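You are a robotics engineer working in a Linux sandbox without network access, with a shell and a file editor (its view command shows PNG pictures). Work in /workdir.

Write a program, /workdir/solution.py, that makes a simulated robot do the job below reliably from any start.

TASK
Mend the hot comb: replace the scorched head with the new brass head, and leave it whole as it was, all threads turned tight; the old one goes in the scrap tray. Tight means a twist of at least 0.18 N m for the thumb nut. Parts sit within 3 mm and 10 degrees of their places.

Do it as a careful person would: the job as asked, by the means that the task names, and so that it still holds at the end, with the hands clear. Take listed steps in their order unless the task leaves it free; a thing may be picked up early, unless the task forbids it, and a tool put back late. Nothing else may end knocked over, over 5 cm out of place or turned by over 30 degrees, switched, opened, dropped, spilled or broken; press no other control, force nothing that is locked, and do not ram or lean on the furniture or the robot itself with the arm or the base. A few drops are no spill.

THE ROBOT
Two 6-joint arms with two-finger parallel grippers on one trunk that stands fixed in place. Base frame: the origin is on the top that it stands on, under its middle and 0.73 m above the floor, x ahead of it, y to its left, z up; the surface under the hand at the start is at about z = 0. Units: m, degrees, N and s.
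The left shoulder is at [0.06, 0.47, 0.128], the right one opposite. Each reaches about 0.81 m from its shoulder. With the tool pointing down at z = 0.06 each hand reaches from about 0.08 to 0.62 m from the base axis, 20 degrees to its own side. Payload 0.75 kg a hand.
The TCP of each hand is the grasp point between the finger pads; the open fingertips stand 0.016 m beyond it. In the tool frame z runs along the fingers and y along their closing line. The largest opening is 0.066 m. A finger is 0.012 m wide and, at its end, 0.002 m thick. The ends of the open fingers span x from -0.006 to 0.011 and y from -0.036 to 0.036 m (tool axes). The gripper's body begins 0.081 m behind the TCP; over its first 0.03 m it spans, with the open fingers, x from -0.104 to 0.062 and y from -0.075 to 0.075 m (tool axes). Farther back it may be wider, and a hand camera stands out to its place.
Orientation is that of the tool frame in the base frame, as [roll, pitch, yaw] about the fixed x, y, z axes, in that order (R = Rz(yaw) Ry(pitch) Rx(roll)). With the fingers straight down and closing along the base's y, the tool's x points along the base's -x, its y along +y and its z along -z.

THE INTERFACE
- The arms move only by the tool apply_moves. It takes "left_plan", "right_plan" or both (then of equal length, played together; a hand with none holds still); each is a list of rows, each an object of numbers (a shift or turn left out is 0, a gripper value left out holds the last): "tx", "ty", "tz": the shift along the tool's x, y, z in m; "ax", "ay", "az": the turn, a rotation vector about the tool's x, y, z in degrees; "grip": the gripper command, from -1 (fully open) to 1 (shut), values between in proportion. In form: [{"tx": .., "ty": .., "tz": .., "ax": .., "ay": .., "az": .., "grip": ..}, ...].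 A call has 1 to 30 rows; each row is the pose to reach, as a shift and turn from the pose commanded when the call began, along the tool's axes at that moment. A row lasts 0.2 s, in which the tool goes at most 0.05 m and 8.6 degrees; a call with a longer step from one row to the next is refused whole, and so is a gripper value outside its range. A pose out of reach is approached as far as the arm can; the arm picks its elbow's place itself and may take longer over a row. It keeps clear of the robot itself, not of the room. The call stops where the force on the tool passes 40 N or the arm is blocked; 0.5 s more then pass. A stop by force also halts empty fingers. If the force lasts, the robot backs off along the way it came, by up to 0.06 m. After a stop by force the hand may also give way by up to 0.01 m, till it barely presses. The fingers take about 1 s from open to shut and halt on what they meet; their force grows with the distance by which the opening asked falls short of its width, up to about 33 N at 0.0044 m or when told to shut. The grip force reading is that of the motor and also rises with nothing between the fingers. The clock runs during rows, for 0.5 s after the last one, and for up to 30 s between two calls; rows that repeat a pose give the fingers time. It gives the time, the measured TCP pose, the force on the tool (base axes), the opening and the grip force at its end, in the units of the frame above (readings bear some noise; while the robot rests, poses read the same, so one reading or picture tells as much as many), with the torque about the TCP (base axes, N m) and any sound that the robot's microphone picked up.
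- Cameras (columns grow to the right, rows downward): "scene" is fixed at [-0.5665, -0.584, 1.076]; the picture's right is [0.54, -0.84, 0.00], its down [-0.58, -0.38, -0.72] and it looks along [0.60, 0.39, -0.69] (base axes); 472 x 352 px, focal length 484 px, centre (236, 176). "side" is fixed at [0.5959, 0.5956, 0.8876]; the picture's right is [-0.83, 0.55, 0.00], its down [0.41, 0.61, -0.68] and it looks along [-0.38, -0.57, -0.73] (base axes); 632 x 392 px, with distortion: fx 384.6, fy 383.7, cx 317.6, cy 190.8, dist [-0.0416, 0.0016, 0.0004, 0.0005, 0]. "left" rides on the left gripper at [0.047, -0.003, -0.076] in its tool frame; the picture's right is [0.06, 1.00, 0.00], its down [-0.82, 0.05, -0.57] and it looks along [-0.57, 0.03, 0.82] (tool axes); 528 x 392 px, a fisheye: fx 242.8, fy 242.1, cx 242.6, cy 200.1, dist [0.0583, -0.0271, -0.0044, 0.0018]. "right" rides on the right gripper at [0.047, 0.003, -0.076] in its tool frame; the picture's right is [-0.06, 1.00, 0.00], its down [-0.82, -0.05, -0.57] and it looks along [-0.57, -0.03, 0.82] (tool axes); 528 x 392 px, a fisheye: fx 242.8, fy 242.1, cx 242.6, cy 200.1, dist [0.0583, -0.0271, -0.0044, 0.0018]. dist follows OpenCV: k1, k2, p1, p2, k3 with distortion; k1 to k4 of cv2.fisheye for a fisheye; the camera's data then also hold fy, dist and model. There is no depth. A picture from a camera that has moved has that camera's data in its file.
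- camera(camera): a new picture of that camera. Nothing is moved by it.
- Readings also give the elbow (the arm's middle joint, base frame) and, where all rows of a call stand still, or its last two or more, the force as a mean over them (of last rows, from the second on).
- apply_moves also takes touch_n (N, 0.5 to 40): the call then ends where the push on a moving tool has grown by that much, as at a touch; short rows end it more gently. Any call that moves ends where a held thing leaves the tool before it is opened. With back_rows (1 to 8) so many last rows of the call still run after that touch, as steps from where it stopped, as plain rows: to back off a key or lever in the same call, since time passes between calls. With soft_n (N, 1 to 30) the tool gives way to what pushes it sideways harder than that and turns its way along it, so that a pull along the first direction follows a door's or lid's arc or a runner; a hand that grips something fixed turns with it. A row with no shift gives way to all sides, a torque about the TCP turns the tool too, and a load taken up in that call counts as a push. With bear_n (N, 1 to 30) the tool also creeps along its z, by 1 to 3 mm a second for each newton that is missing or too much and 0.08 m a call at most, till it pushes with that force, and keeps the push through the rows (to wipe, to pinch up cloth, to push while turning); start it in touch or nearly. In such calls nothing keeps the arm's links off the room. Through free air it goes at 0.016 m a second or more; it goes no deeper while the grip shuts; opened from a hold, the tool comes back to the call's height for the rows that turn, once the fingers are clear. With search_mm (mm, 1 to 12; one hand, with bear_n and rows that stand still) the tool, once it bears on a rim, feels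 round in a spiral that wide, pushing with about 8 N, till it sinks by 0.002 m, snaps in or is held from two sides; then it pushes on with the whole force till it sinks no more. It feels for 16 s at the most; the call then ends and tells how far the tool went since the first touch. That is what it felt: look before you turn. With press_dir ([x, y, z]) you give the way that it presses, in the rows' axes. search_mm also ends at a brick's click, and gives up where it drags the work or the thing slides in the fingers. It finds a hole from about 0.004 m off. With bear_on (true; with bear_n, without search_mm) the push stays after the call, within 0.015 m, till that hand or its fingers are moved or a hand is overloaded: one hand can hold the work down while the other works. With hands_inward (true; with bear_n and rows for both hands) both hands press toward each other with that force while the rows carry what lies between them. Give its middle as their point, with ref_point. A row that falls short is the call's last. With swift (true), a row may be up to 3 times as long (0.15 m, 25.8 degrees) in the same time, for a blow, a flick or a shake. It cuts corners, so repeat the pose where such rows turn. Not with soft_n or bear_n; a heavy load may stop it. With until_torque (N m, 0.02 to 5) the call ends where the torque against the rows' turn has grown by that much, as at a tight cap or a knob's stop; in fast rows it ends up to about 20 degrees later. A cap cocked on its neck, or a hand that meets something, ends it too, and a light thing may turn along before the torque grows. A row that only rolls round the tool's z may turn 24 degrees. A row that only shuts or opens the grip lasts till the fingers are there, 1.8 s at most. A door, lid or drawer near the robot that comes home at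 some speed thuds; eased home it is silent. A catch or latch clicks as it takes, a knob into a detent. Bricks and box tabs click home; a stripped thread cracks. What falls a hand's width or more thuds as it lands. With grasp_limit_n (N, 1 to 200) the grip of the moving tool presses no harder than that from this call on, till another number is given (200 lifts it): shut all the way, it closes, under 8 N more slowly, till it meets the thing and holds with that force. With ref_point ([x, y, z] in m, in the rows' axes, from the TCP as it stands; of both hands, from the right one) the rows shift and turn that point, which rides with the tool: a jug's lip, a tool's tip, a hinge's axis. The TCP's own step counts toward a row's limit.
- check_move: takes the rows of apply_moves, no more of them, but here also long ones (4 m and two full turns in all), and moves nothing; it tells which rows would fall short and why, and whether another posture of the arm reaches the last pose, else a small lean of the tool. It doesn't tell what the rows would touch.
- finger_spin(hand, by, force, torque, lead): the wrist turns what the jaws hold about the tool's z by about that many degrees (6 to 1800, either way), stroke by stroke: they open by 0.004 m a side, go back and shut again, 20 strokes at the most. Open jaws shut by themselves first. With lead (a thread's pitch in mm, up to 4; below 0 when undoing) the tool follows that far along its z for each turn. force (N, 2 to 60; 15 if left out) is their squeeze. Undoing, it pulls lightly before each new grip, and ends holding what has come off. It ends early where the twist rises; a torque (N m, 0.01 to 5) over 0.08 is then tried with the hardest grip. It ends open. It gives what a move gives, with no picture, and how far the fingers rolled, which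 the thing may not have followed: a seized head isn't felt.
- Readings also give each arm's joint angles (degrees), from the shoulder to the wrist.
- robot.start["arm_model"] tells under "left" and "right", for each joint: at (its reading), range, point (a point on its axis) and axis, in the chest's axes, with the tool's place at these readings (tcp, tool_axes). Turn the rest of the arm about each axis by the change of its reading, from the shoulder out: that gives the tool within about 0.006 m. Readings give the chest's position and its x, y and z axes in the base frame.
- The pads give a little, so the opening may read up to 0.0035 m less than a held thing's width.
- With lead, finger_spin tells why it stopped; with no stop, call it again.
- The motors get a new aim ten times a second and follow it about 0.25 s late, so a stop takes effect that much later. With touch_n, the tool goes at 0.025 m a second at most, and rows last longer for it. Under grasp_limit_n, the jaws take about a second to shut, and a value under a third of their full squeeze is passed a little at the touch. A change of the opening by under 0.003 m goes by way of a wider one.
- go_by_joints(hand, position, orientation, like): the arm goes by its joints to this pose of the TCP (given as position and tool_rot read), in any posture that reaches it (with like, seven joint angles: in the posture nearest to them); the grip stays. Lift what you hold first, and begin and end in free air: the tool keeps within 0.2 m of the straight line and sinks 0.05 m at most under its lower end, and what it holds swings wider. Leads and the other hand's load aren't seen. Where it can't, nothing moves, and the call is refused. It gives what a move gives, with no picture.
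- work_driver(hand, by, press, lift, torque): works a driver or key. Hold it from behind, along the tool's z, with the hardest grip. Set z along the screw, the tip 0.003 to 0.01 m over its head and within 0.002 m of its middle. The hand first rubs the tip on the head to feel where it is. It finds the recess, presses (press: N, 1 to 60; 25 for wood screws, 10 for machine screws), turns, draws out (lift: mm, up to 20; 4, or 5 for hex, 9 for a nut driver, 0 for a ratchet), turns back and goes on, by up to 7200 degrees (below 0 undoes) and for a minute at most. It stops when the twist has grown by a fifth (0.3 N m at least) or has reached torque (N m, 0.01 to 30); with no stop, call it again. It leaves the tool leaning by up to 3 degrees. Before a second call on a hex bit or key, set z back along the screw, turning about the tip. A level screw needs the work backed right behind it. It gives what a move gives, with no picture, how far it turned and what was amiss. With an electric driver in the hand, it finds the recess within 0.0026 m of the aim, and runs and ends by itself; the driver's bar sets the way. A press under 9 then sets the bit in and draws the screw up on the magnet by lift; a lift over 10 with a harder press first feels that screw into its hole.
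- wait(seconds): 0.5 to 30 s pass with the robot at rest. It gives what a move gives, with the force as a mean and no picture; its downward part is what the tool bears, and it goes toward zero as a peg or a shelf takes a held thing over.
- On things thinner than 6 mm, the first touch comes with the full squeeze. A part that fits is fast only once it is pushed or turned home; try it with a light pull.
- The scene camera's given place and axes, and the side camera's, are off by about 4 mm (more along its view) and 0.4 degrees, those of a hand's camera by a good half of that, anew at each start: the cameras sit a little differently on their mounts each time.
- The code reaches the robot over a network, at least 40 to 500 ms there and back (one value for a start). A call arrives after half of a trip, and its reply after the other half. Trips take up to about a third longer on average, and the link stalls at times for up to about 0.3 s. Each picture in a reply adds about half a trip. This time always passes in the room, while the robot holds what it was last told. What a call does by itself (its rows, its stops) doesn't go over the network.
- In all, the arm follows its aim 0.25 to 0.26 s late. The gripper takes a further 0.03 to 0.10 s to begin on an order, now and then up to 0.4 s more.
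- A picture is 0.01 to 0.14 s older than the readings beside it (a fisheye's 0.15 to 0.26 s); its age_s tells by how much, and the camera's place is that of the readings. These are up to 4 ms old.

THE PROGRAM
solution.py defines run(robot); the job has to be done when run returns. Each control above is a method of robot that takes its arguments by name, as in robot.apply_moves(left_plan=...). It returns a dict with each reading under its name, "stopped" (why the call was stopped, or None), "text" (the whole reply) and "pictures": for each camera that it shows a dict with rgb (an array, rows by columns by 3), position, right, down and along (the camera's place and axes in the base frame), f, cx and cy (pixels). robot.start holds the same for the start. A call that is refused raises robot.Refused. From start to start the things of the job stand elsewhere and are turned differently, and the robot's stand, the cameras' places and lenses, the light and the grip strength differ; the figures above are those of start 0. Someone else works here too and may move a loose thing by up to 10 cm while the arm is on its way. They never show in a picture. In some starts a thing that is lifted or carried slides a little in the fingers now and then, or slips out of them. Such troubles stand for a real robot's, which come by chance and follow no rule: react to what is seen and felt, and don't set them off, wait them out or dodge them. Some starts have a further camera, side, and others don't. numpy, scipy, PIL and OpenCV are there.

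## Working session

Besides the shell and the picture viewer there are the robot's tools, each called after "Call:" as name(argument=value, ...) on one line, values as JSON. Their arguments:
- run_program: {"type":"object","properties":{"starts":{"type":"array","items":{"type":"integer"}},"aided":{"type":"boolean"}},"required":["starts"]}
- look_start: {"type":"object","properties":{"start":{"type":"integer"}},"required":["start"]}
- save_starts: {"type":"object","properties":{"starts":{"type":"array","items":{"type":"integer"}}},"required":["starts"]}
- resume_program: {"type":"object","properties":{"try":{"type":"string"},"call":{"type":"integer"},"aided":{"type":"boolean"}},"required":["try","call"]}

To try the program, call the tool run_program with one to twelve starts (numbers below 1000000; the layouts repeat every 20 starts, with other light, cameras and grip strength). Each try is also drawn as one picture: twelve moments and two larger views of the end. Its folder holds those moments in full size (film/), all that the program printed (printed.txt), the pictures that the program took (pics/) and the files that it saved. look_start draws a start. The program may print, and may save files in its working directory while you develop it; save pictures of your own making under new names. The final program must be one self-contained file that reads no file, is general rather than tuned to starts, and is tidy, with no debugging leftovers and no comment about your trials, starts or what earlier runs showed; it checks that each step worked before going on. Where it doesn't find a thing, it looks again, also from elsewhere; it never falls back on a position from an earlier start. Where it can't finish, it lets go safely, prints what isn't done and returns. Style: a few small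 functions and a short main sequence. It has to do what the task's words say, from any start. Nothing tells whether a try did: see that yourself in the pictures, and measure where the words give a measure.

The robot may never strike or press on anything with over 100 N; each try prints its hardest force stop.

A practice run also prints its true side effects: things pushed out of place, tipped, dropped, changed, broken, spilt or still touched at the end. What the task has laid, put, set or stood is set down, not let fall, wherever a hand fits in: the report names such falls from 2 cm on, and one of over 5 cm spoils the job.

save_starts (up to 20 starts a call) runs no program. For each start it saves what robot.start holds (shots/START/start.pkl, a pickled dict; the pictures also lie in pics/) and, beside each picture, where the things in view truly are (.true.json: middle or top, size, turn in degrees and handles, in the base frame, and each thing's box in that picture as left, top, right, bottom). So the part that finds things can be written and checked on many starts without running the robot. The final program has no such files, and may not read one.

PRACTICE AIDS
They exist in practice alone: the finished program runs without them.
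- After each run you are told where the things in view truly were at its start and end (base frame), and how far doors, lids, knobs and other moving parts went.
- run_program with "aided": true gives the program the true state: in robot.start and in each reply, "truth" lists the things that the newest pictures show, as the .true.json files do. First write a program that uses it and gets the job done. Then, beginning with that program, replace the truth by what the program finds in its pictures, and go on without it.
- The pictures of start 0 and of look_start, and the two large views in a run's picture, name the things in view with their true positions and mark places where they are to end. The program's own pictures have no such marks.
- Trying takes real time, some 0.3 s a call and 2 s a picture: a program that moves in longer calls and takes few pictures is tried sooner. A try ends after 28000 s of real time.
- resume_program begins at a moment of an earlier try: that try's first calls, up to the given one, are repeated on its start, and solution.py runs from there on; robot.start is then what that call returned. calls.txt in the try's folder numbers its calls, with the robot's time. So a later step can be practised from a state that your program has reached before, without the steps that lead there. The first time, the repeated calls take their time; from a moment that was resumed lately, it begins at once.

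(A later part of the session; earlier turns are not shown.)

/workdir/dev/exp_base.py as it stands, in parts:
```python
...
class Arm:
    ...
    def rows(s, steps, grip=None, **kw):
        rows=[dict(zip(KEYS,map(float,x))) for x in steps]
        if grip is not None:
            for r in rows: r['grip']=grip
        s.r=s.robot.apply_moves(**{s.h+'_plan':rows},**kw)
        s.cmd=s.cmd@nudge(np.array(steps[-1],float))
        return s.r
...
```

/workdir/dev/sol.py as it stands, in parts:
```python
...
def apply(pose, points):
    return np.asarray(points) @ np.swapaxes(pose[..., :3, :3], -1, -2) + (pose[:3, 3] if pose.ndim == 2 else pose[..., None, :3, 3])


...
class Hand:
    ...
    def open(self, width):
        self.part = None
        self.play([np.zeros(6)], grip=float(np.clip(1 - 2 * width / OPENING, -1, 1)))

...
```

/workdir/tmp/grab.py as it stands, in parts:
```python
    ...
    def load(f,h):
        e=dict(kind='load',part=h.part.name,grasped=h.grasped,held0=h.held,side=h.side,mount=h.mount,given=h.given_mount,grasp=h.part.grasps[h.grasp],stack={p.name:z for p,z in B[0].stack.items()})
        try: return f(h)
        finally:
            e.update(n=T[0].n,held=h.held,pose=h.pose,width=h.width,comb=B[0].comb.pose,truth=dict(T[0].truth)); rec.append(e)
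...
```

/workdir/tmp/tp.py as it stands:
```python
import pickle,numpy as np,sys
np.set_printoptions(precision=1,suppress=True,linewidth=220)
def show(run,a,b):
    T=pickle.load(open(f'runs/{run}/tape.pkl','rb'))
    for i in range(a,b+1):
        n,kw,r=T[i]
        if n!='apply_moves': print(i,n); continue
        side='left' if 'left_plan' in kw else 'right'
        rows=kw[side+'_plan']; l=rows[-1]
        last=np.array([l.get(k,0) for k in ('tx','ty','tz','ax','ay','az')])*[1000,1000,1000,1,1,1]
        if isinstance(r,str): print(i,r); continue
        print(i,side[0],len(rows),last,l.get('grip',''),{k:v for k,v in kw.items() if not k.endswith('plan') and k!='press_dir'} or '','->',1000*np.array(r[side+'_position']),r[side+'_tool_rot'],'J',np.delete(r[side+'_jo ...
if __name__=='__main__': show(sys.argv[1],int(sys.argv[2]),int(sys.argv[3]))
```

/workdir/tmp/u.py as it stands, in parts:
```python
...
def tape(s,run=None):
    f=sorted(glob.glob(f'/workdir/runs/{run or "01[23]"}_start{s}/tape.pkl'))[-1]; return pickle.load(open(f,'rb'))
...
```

```bash
cd /workdir; python tmp/tp.py 018_start69 170 194 | cut -c1-250; sed -n '/PLAN brass/,$p' runs/018_start69/log.txt | cut -c1-220 | head -16; cat tmp/e3.py
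```

```text
170 r 4 [-5.8  0.5 37.9  0.8  0.4 -1.8]   -> [ 494.3 -146.    53.9] [176.8, -32.6, 142.1] J [25.9 52.  46.4 30.6 93.5 63.4] F [0.0, 0.3, 1.7] w 0.066 
171 camera
172 r 3 [-1.9 -2.8 23.4  0.2  0.4  0.3]   -> [ 485.5 -143.9   26.4] [177.3, -33.2, 141.7] J [26.4 52.  52.1 31.1 89.  61.3] F [12.5, 5.0, 4.2] w 0.0658 
173 r 2 [ 5.4  1.7  2.1 -0.1 -0.2 -0. ]   -> [ 485.4 -143.7   26.4] [177.3, -33.2, 141.5] J [26.4 51.9 52.2 31.1 88.9 61.4] F [12.6, 2.6, 4.4] w 0.0655 
174 r 2 [ 4.9  1.2  5.5 -0.  -0.2 -0.1]   -> [ 484.7 -143.1   26.3] [177.3, -33.0, 140.9] J [26.5 51.5 53.  31.1 88.1 61.8] F [12.0, 0.3, 6.6] w 0.0653 
175 r 2 [ 4.   0.8  7.4  0.3 -0.  -0.6]   -> [ 484.4 -142.8   26. ] [176.9, -32.6, 140.6] J [26.6 50.8 54.1 30.9 87.  61.9] F [9.8, -3.2, 8.3] w 0.065 
176 r 2 [3.  0.6 5.4 0.  0.  0.1]   -> [ 484.3 -142.7   25.8] [176.7, -32.3, 140.5] J [26.6 50.5 54.7 30.9 86.4 61.9] F [8.9, -5.1, 10.7] w 0.0645 
177 r 2 [3.  0.6 5.2 0.  0.  0.1]   -> [ 484.1 -142.6   25.6] [176.5, -32.1, 140.3] J [26.7 50.1 55.4 30.9 85.7 61.9] F [7.3, -7.2, 12.7] w 0.0645 
178 r 2 [3.  0.7 4.9 0.  0.  0. ]   -> [ 484.  -142.4   25.5] [176.3, -32.0, 140.0] J [26.7 49.8 56.1 30.9 85.  62. ] F [6.1, -8.6, 15.0] w 0.0642 
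179 r 2 [2.8 0.6 4.7 0.  0.  0. ]   -> [ 483.9 -141.9   25.6] [176.3, -31.9, 139.6] J [26.8 49.6 56.4 30.9 84.6 62.3] F [5.4, -9.4, 16.0] w 0.064 
180 r 1 [0. 0. 0. 0. 0. 0.] 1.0  -> [ 467.  -114.5   25.2] [175.5, -32.1, 142.1] J [30.1 49.6 56.4 31.6 83.5 62.8] F [10.2, 2.5, 13.1] w 0.0439 
181 r 5 [ 11.1   1.1 -17.    0.1   0.1  -0.2]   -> [ 454.1 -110.    29.5] [178.0, -32.7, 142.3] J [31.3 49.6 55.9 31.3 86.1 64.1] F [-7.3, -4.4, -2.0] w 0.0439 
182 r 4 [ 14.7   0.4 -22.3   0.1   0.1  -0.2]   -> [ 452.3 -111.    43.4] [179.1, -33.1, 141.8] J [31.2 48.9 54.5 31.2 88.7 65.6] F [0.6, 0.7, -5.8] w 0.0439 
183 camera
184 r 16 [ 114.7 -115.8   20.3   13.3  -50.5    4.2]   -> [ 297.5 -134.2   92.9] [-167.4, 18.0, 142.7] J [ 62.   24.2  85.1 -15.2  86.7 104.3] F [5.1, 9.4, -2.4] w 0.0439 
185 r 16 [  67.6 -118.8   64.   -47.7  -40.5  -39.2]   -> [ 178.4 -203.9   43.7] [173.4, 59.1, -167.9] J [101.7   6.1 150.  -83.5  58.9 156. ] F [-0.4, 0.3, 2.8] w 0.0439 
186 camera
187 r 3 [15.5 -2.1  7.7  0.8  1.4 -0.5]   -> [ 178.5 -206.6   26.2] [175.7, 57.7, -166.3] J [101.2   9.5 150.1 -84.5  57.3 158.4] F [0.7, -2.9, 1.6] w 0.0439 
188 r 2 [ 5.3  0.8  2.3 -0.1 -0.1  0.3]   -> [ 178.9 -205.5   24. ] [176.9, 58.7, -164.6] J [101.5  10.9 150.  -85.7  58.1 159.5] F [-1.4, -5.3, 11.6] w 0.0439 
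189 r 2 [ 6.8 -0.4  2.1  0.2  0.8  1.2]   -> [ 177.2 -207.2   13.8] [174.3, 57.3, -168.4] J [101.4  12.7 149.9 -85.6  57.  162.8] F [-2.5, 1.1, 0.5] w 0.0091 stopped in row 2 (right hand): the held thing left the tool; the commanded pose is now the m
190 r 1 [0. 0. 0. 0. 0. 0.] 1.0  -> [ 177.2 -207.2   13.9] [174.3, 57.3, -168.3] J [101.4  12.7 149.9 -85.6  57.  162.8] F [-1.6, 1.4, -1.2] w 0.0091 
191 r 4 [-19.5   2.5 -13.3  -0.3   0.4  -0.1]   -> [ 176.5 -208.4   33.4] [175.1, 57.0, -167.6] J [101.5   7.2 149.9 -81.8  57.4 155.8] F [0.1, 2.2, -7.7] w 0.0091 
192 camera
193 r 1 [0. 0. 0. 0. 0. 0.] 1.0  -> [ 176.5 -208.4   33.5] [175.1, 57.0, -167.6] J [101.5   7.2 149.9 -81.8  57.4 155.8] F [-0.1, 2.6, -7.2] w 0.0091 
194 camera
     opt inf     opt inf     opt 43.6     opt inf     opt 14.9     opt inf     opt inf[163] PLAN brass head right w 44.8 pick [ 470.2 -154.6   15.1] lean -30 hd -39 goal [ 190. -190.   72.] lean 60 hd 18 DETOUR
[168]   see brass head 0.63 |x| 1.8 at [ 510.9 -165.1    9.2] yaw -127.1 dhand [-6.9 -2.6 -5.1 -0.7  2.2 -0.3]
[171]   see brass head 0.64 |x| 1.1 at [ 510.9 -164.9    9.2] yaw -126.8 dhand [ 0.7 -0.   0.  -0.2 -0.1 -0.1]
[179]   approach [-3.1 -1.1 -5.4 -1.9 -1.2  1.6]  t 315.2 p [ 477.9 -158.1   18.2] w 64.0 F [5.4, -9.4, 16.0] M [0.02, -0.02, 0.05]  
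[180]   shut ()  t 316.9 p [ 462.3 -131.4   17.6] w 43.9 F [10.2, 2.5, 13.1] M [-0.25, 0.06, 0.23]  
[183]   load 0.42/0.43 slip [ 1.1  0.1 -0.4 -0.  -0.7  1.1] in comb [153.9 236.5  27.4  89.7 -13.1 -25.7] mid [ 466.2 -141.9   25.9] truth [ 452 -115   25] y-129.0 t91
[186]   load 0.47/0.47 slip [ 0.9  0.1 -0.1 -0.1 -0.8  0.8] in comb [252.6 -60.4  38.2   1.2   0.9  42.1] mid [ 198.  -200.4   72.9] truth [ 184 -178   57] y-54.0 t7
[189] MISHAP ('stopped in row 2 (right hand): the held thing left the tool; the commanded pose is now the measured one',)
Trying again: stopped in row 2 (right hand): the held thing left the tool; the commanded pose is now the measured one.
[190]   shut ()  t 332.2 p [ 187.2 -205.6   20.1] w 9.1 F [-1.6, 1.4, -1.2] M [-0.04, 0.02, -0.1]  
[192] MISHAP ('the brass head has shifted in the fingers',)
Trying again: the brass head has shifted in the fingers.
[193]   shut ()  t 334.6 p [ 187.3 -207.6   40.1] w 9.1 F [-0.1, 2.6, -7.2] M [0.01, 0.02, 0.13]  
[194] MISHAP ('the brass head has shifted in the fingers',)
Trying again: the brass head has shifted in the fingers.
[195]   shut ()  t 335.7 p [ 187.3 -207.5   40.1] w 9.1 F [0.5, 2.0, -6.6] M [0.02, -0.02, 0.08]  
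import sys; sys.path.insert(0,'/workdir/tmp')
from u import *
import time,collections
R=recs(); rng=np.random.default_rng(1)
tiers=(([1.5,0.3,1.5,1,3,3],0),([5,0.3,5,1,10,5],0.04),([18,0.3,18,1,25,8],0.1))
def fit(v,e,grasped):
    tool=inv(e['mount']); ap=adjoint(inv(grasped)@shift(*PAD))
    return [best_fit(v,SOL[e['part']],tool@grasped,ap@np.diag(s),v.blockers[:1]) for s,_ in tiers]
def d(e,f): return step_of(inv(shift(*PAD))@e['mount']@f[1]@inv(e['held'])@shift(*PAD))
for e in R:
    if e['kind']=='load' and (e['start'],e['n']) in ((61,150),(69,183),(69,186),(50,358),(69,192)):
        v=view_of(e); print(e['start'],e['n'],[(round(float(f[0]),2),round(float(merit(f)),2),d(e,f).round(1)) for f in fit(v,e,e['grasped'])])
L=[e for e in R if e['kind']=='load' and e['start'] not in (61,63,69)]
st=collections.defaultdict(list); t0=time.time()
for e in L[::5]:
    v=view_of(e)
    for name,sp in (('none',[0,0,0,0,0,0]),('small',[5,0,5,0,10,3]),('large',[15,0,15,0,20,5])):
        g=shift(*PAD)@nudge(rng.normal(size=6)*sp)@shift(*-PAD)@e['held']
        fs=fit(v,e,g); k=int(np.argmax([merit(f)-t[1] for f,t in zip(fs,tiers)])); x=d(e,fs[k])
        ok=norm(x[:3])<2.5 and abs(x[4])<4
        st[e['part'],name].append(ok)
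        if not ok and name!='large': print(e['start'],e['n'],e['part'],name,k,[round(float(f[0]),2) for f in fs],x.round(1))
for k in sorted(st): print(k,len(st[k]),np.mean(st[k]).round(2))
print((time.time()-t0)/len(L[::5])/9)
```

```bash
cd /workdir; cat > tmp/f2.py <<'E'
import re,pickle,numpy as np,glob
from scipy.spatial.transform import Rotation as R
np.set_printoptions(precision=1,suppress=True,linewidth=200)
out=[]
for run in sorted(glob.glob('runs/01[78]_*')):
    T=pickle.load(open(run+'/tape.pkl','rb'))
    last=T[0][2]; seq=[]
    for i,(n,kw,r) in enumerate(T[1:],1):
        small=False
        if n=='apply_moves' and not isinstance(r,str):
            side='left' if 'left_plan' in kw else 'right'; rows=kw[side+'_plan']; l=rows[-1]
            small=len(kw)==1 and 'grip' not in l and 2<=len(rows)<=5 and abs(l['az'])<10
            if small:
                step=R.from_euler('xyz',last[side+'_tool_rot'],degrees=True).apply([l['tx'],l['ty'],l['tz']])*1000
                moved=1000*(np.array(r[side+'_position'])-last[side+'_position'])
                seq.append((i,step-moved,np.linalg.norm(moved)))
            last=r
        if not small and seq:
            o=np.cumsum([s[1] for s in seq],0); m=np.linalg.norm(o,axis=1)
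            out.append((m.max(),run[5:],seq[0][0],m,np.array([s[2] for s in seq]))); seq=[]
out.sort(key=lambda a:-a[0])
print(len(out),np.percentile([o[0] for o in out],[50,90,97,99]))
for o in out[:25]: print(o[1:])
E
python tmp/f2.py
```

```text
541 [ 3.  10.3 13.7 16.5]
('018_start69', 172, array([ 7.5, 12.1, 16.6, 22.5, 27.7, 33. , 38.2, 43. ]), array([28.9,  0.2,  0.9,  0.5,  0.2,  0.3,  0.2,  0.5]))
('018_start69', 181, array([20.8, 32.2]), array([14.3, 14.1]))
('018_start62', 257, array([ 0.7,  2. ,  3.6,  7.6, 10.9, 14.1, 17.3, 19.9]), array([21.9,  4.9,  3. ,  0.1,  0.1,  0.2,  0.1,  0.9]))
('017_start56', 314, array([19.4, 19.2]), array([0.7, 0.2]))
('018_start76', 221, array([ 4.3,  4.3,  6.7,  9. , 11.5, 14.4, 17.7]), array([1.6, 7.8, 1.3, 0.4, 0.7, 1.5, 1.8]))
('018_start79', 230, array([15.4, 16.5]), array([ 5.3, 24.1]))
('017_start46', 191, array([15.8, 16.5]), array([ 5. , 25.5]))
('017_start46', 101, array([16.3]), array([17.8]))
('018_start76', 267, array([ 5.1,  2.8,  7.9, 13.6, 15.9, 12.8]), array([11.1, 13.9,  6. ,  1.5,  2.5,  6. ]))
('018_start60', 154, array([15.3]), array([5.1]))
('018_start62', 167, array([14.8, 15.2]), array([ 8.1, 23.4]))
('018_start76', 178, array([13. , 14.8]), array([ 8.6, 21.6]))
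('017_start46', 265, array([13.6, 14.7]), array([12.5, 20.7]))
('018_start79', 175, array([13.5, 14.7]), array([ 9.7, 23.2]))
('018_start76', 214, array([ 1.9,  4.2,  7.1, 11.4, 14.5, 13.8]), array([15.2,  7.4,  2.7,  2.2,  1.8,  4.1]))
('017_start46', 346, array([ 0.9,  1.7, 13.5, 14.1]), array([ 6.8,  7.2, 14.3,  9.1]))
('017_start46', 230, array([ 4.8,  7.8, 11.7, 13.8]), array([14. , 17.5,  5.4,  3. ]))
('018_start79', 203, array([13.3, 13.5]), array([ 8.3, 23.1]))
('017_start56', 457, array([13.2, 12.5]), array([ 7.9, 24.5]))
('018_start79', 144, array([12.9]), array([7.4]))
('018_start61', 113, array([12.6]), array([13.9]))
('018_start76', 204, array([10.2, 12.4]), array([12.7, 17.9]))
('017_start46', 316, array([ 4.5,  6.7, 12.3, 11.6]), array([12.8, 17.2,  6.7,  5.8]))
('017_start56', 424, array([12.3]), array([7.6]))
('017_start46', 37, array([12.]), array([13.2]))
```

```bash
cd /workdir; python tmp/tp.py 018_start62 254 268 | cut -c1-200; grep -E "^\[(25[0-9]|26[0-9])\]" runs/018_start62/log.txt | cut -c1-200;  python tmp/tp.py 018_start76 219 228 | cut -c1-200; grep -E "^\[(22[0-9])\]" runs/018_start76/log.txt | cut -c1-200
```

```text
254 r 1 [0. 0. 0. 0. 0. 0.] -0.5151515151515151  -> [ 242.  -403.9   84.7] [-178.1, 31.2, -77.9] J [ -10.5  -19.3  145.1   31.8   68.6 -127.6] F [3.6, -1.2, 0.4] w 0.0499 
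255 r 4 [ 2.3  2.3 37.4 -0.1  0.5  0.4]   -> [ 237.8 -388.7   52.4] [-178.2, 30.4, -78.5] J [  -5.6  -15.6  149.5   35.    59.1 -128.5] F [0.0, -1.4, 4.4] w 0.0499 
256 camera
257 r 3 [ 0.2  1.4 21.8 -0.4 -0.2  0.3]   -> [ 235.6 -378.    33.4] [-178.7, 30.8, -78.7] J [  -2.7  -11.8  151.5   38.4   53.8 -130.5] F [0.2, -0.4, 3.7] w 0.0499 
258 r 2 [ 0.1  1.1  5.9 -0.   0.3  0.2]   -> [ 235.1 -375.4   29.3] [-178.7, 30.6, -78.8] J [  -1.8  -11.   151.9   39.1   52.4 -130.7] F [1.2, -1.3, 3.6] w 0.0499 
259 r 2 [ 0.4  1.2  4.5 -0.1  0.1  0.1]   -> [ 233.7 -373.6   27.3] [-178.8, 30.5, -78.8] J [  -1.1  -10.8  152.2   39.5   51.8 -130.7] F [0.7, -0.6, 4.6] w 0.0499 
260 r 2 [1.1 0.3 4.3 0.  0.  0.2]   -> [ 233.6 -373.6   27.2] [-178.8, 30.5, -78.8] J [  -1.1  -10.8  152.3   39.5   51.7 -130.7] F [1.2, -1.9, 3.3] w 0.0499 
261 r 2 [ 0.9  0.2  3.3 -0.   0.   0. ]   -> [ 233.5 -373.6   27.1] [-178.8, 30.5, -78.8] J [  -1.1  -10.8  152.3   39.5   51.7 -130.7] F [1.0, -1.3, 3.5] w 0.0499 
262 r 2 [ 0.9  0.1  3.3 -0.   0.   0. ]   -> [ 233.4 -373.5   27. ] [-178.8, 30.5, -78.8] J [  -1.1  -10.8  152.3   39.5   51.7 -130.7] F [0.6, -1.1, 3.2] w 0.0499 
263 r 2 [ 0.9  0.   3.2 -0.   0.   0. ]   -> [ 233.3 -373.5   27. ] [-178.9, 30.5, -78.8] J [  -1.1  -10.8  152.3   39.5   51.7 -130.7] F [0.2, -2.4, 3.5] w 0.0499 
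264 r 2 [ 0.9 -0.1  3.2 -0.   0.   0. ]   -> [ 232.8 -373.5   26.3] [-179.0, 30.5, -78.8] J [  -1.1  -10.7  152.3   39.5   51.7 -130.7] F [-0.1, -0.6, 3.7] w 0.0499 
265 r 1 [0. 0. 0. 0. 0. 0.] 1.0  -> [ 233.1 -373.4   26.2] [-178.7, 30.6, -78.7] J [  -1.1  -10.7  152.4   39.7   51.6 -131. ] F [1.1, 0.1, 5.0] w 0.0257 
266 r 5 [-11.3  -0.4 -17.2   0.   -0.3  -0.2]   -> [ 229.  -372.4   41.9] [-179.8, 30.8, -79.6] J [  -0.9  -14.5  151.6   37.4   55.7 -126.3] F [0.0, -0.2, -6.5] w 0.0257 
267 r 3 [ -8.4   0.  -12.9   0.   -0.2  -0.2]   -> [ 228.7 -371.5   57. ] [180.0, 31.1, -79.5] J [  -0.9  -17.3  150.2   36.    59.5 -123.5] F [0.6, -0.5, -5.7] w 0.0257 
268 camera
[250]   on rod heat guard 209.22329109017912 col 0.89 truth [ 137 -133  213] y-101.0 t1
[253]   see thumb nut 0.53 |x| 0.3 at [ 221.4 -372.5   -0. ] yaw -44.8 dhand [-0.2 -0.3 -0.2 -0.   0.   0.1]
[256]   see thumb nut 0.51 |x| 0.5 at [ 221.5 -372.3   -0.1] yaw -45.0 dhand [-0.   0.2 -0.2 -0.   0.1 -0.1]
[264]   approach [-0.7  0.8 -3.3 -0.2  0.  -0.1]  t 447.5 p [ 221.8 -376.    24.3] w 49.9 F [-0.1, -0.6, 3.7] M [0.03, 0.15, 0.12]  
[265]   shut ()  t 448.7 p [ 222.  -375.9   24.2] w 25.7 F [1.1, 0.1, 5.0] M [0.04, 0.2, 0.21]  
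[268]   load 0.52/0.58 slip [ 0. -0.  0. -0. -0. -0.] in comb [229.3 122.8  31.4  -1.8   0.2  54.7] mid [ 215.8 -368.6   38.9] truth [ 223 -367   40] y-80.0 t1
219 r 2 [-2.3  0.5 -2.7 -0.   0.  -0. ]   -> [205.9  13.8 288.9] [177.3, 38.2, -101.9] J [ 70.3   4.9  80.6   8.8  57.2 -11. ] F [0.6, 1.1, -5.4] w 0.0177 
220 camera
221 r 2 [ 1.8 -0.5  2.2  0.3 -1.5  0.4]   -> [205.9  14.9 290.1] [177.1, 39.9, -102.6] J [ 70.4   4.1  82.1   9.   54.8 -10.6] F [3.3, 9.8, 3.1] w 0.0177 
222 r 2 [ 5.6 -1.   5.1  0.1  0.2 -0. ]   -> [205.4  13.2 282.5] [177.3, 40.0, -102.6] J [ 70.4   3.5  84.2   9.   53.1 -10.8] F [4.1, 11.3, 1.3] w 0.0177 
223 r 2 [ 0.9 -1.   2.3 -0.1  0.3  0. ]   -> [205.   12.1 282. ] [177.2, 39.7, -102.6] J [ 70.4   3.5  84.2   9.   53.4 -10.8] F [-0.3, 0.7, -4.3] w 0.0177 
224 r 2 [-0.3 -1.   2.2  0.  -0.   0. ]   -> [205.2  12.1 282.3] [177.2, 39.7, -102.7] J [ 70.4   3.5  84.2   9.   53.4 -10.9] F [-0.9, -1.3, -3.5] w 0.0177 
225 r 2 [-0.1 -0.8  2.3  0.  -0.   0. ]   -> [205.5  12.5 282.8] [177.2, 39.9, -102.6] J [ 70.4   3.5  84.2   9.1  53.2 -10.9] F [-0.2, -1.0, -1.7] w 0.0177 
226 r 2 [ 0.4 -0.7  2.4  0.  -0.   0. ]   -> [205.7  13.7 283.7] [177.3, 40.3, -102.6] J [ 70.4   3.5  84.2   9.1  52.8 -11. ] F [-2.0, -4.1, -2.8] w 0.0177 
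227 r 2 [ 1.6 -0.8  2.3  0.  -0.   0. ]   -> [206.5  14.9 284.7] [177.4, 40.8, -102.5] J [ 70.3   3.5  84.2   9.2  52.3 -11.2] F [0.4, 1.0, 2.2] w 0.0177 
228 camera
[220]   load 0.63/0.63 slip [-0.1  0.1  1.5 -0.3 -2.4 -0.5] in comb [  1.1  -0.  248.    0.1  -1.5   0.4] mid [203.8   8.4 284.6] truth [207   8 283] y-101.0 t179
[220]   see comb 0.66 |x| 0.2 at [207.1  23.5   0.3] yaw -100.0 dhand [-0.   0.1  0.1  0.   0.   0. ]
[227]   approach [-3.7  0.3 -2.9  0.1 -1.1 -0.1]  t 423.6 p [205.2  18.1 278.1] w 17.7 F [0.4, 1.0, 2.2] M [-0.2, 0.01, 0.06]  
[228]   load 0.62/0.62 slip [-0.2  0.1  1.5 -0.5 -2.6 -0.5] in comb [ -1.9  -0.3 243.7   0.1   1.3   0.1] mid [203.7   9.8 279.6] truth [207   9 278] y-101.0 t179
[228]   see comb 0.63 |x| 0.2 at [207.1  23.5   0.3] yaw -100.0 dhand [-0.  -0.   0.1  0.  -0.   0. ]
```

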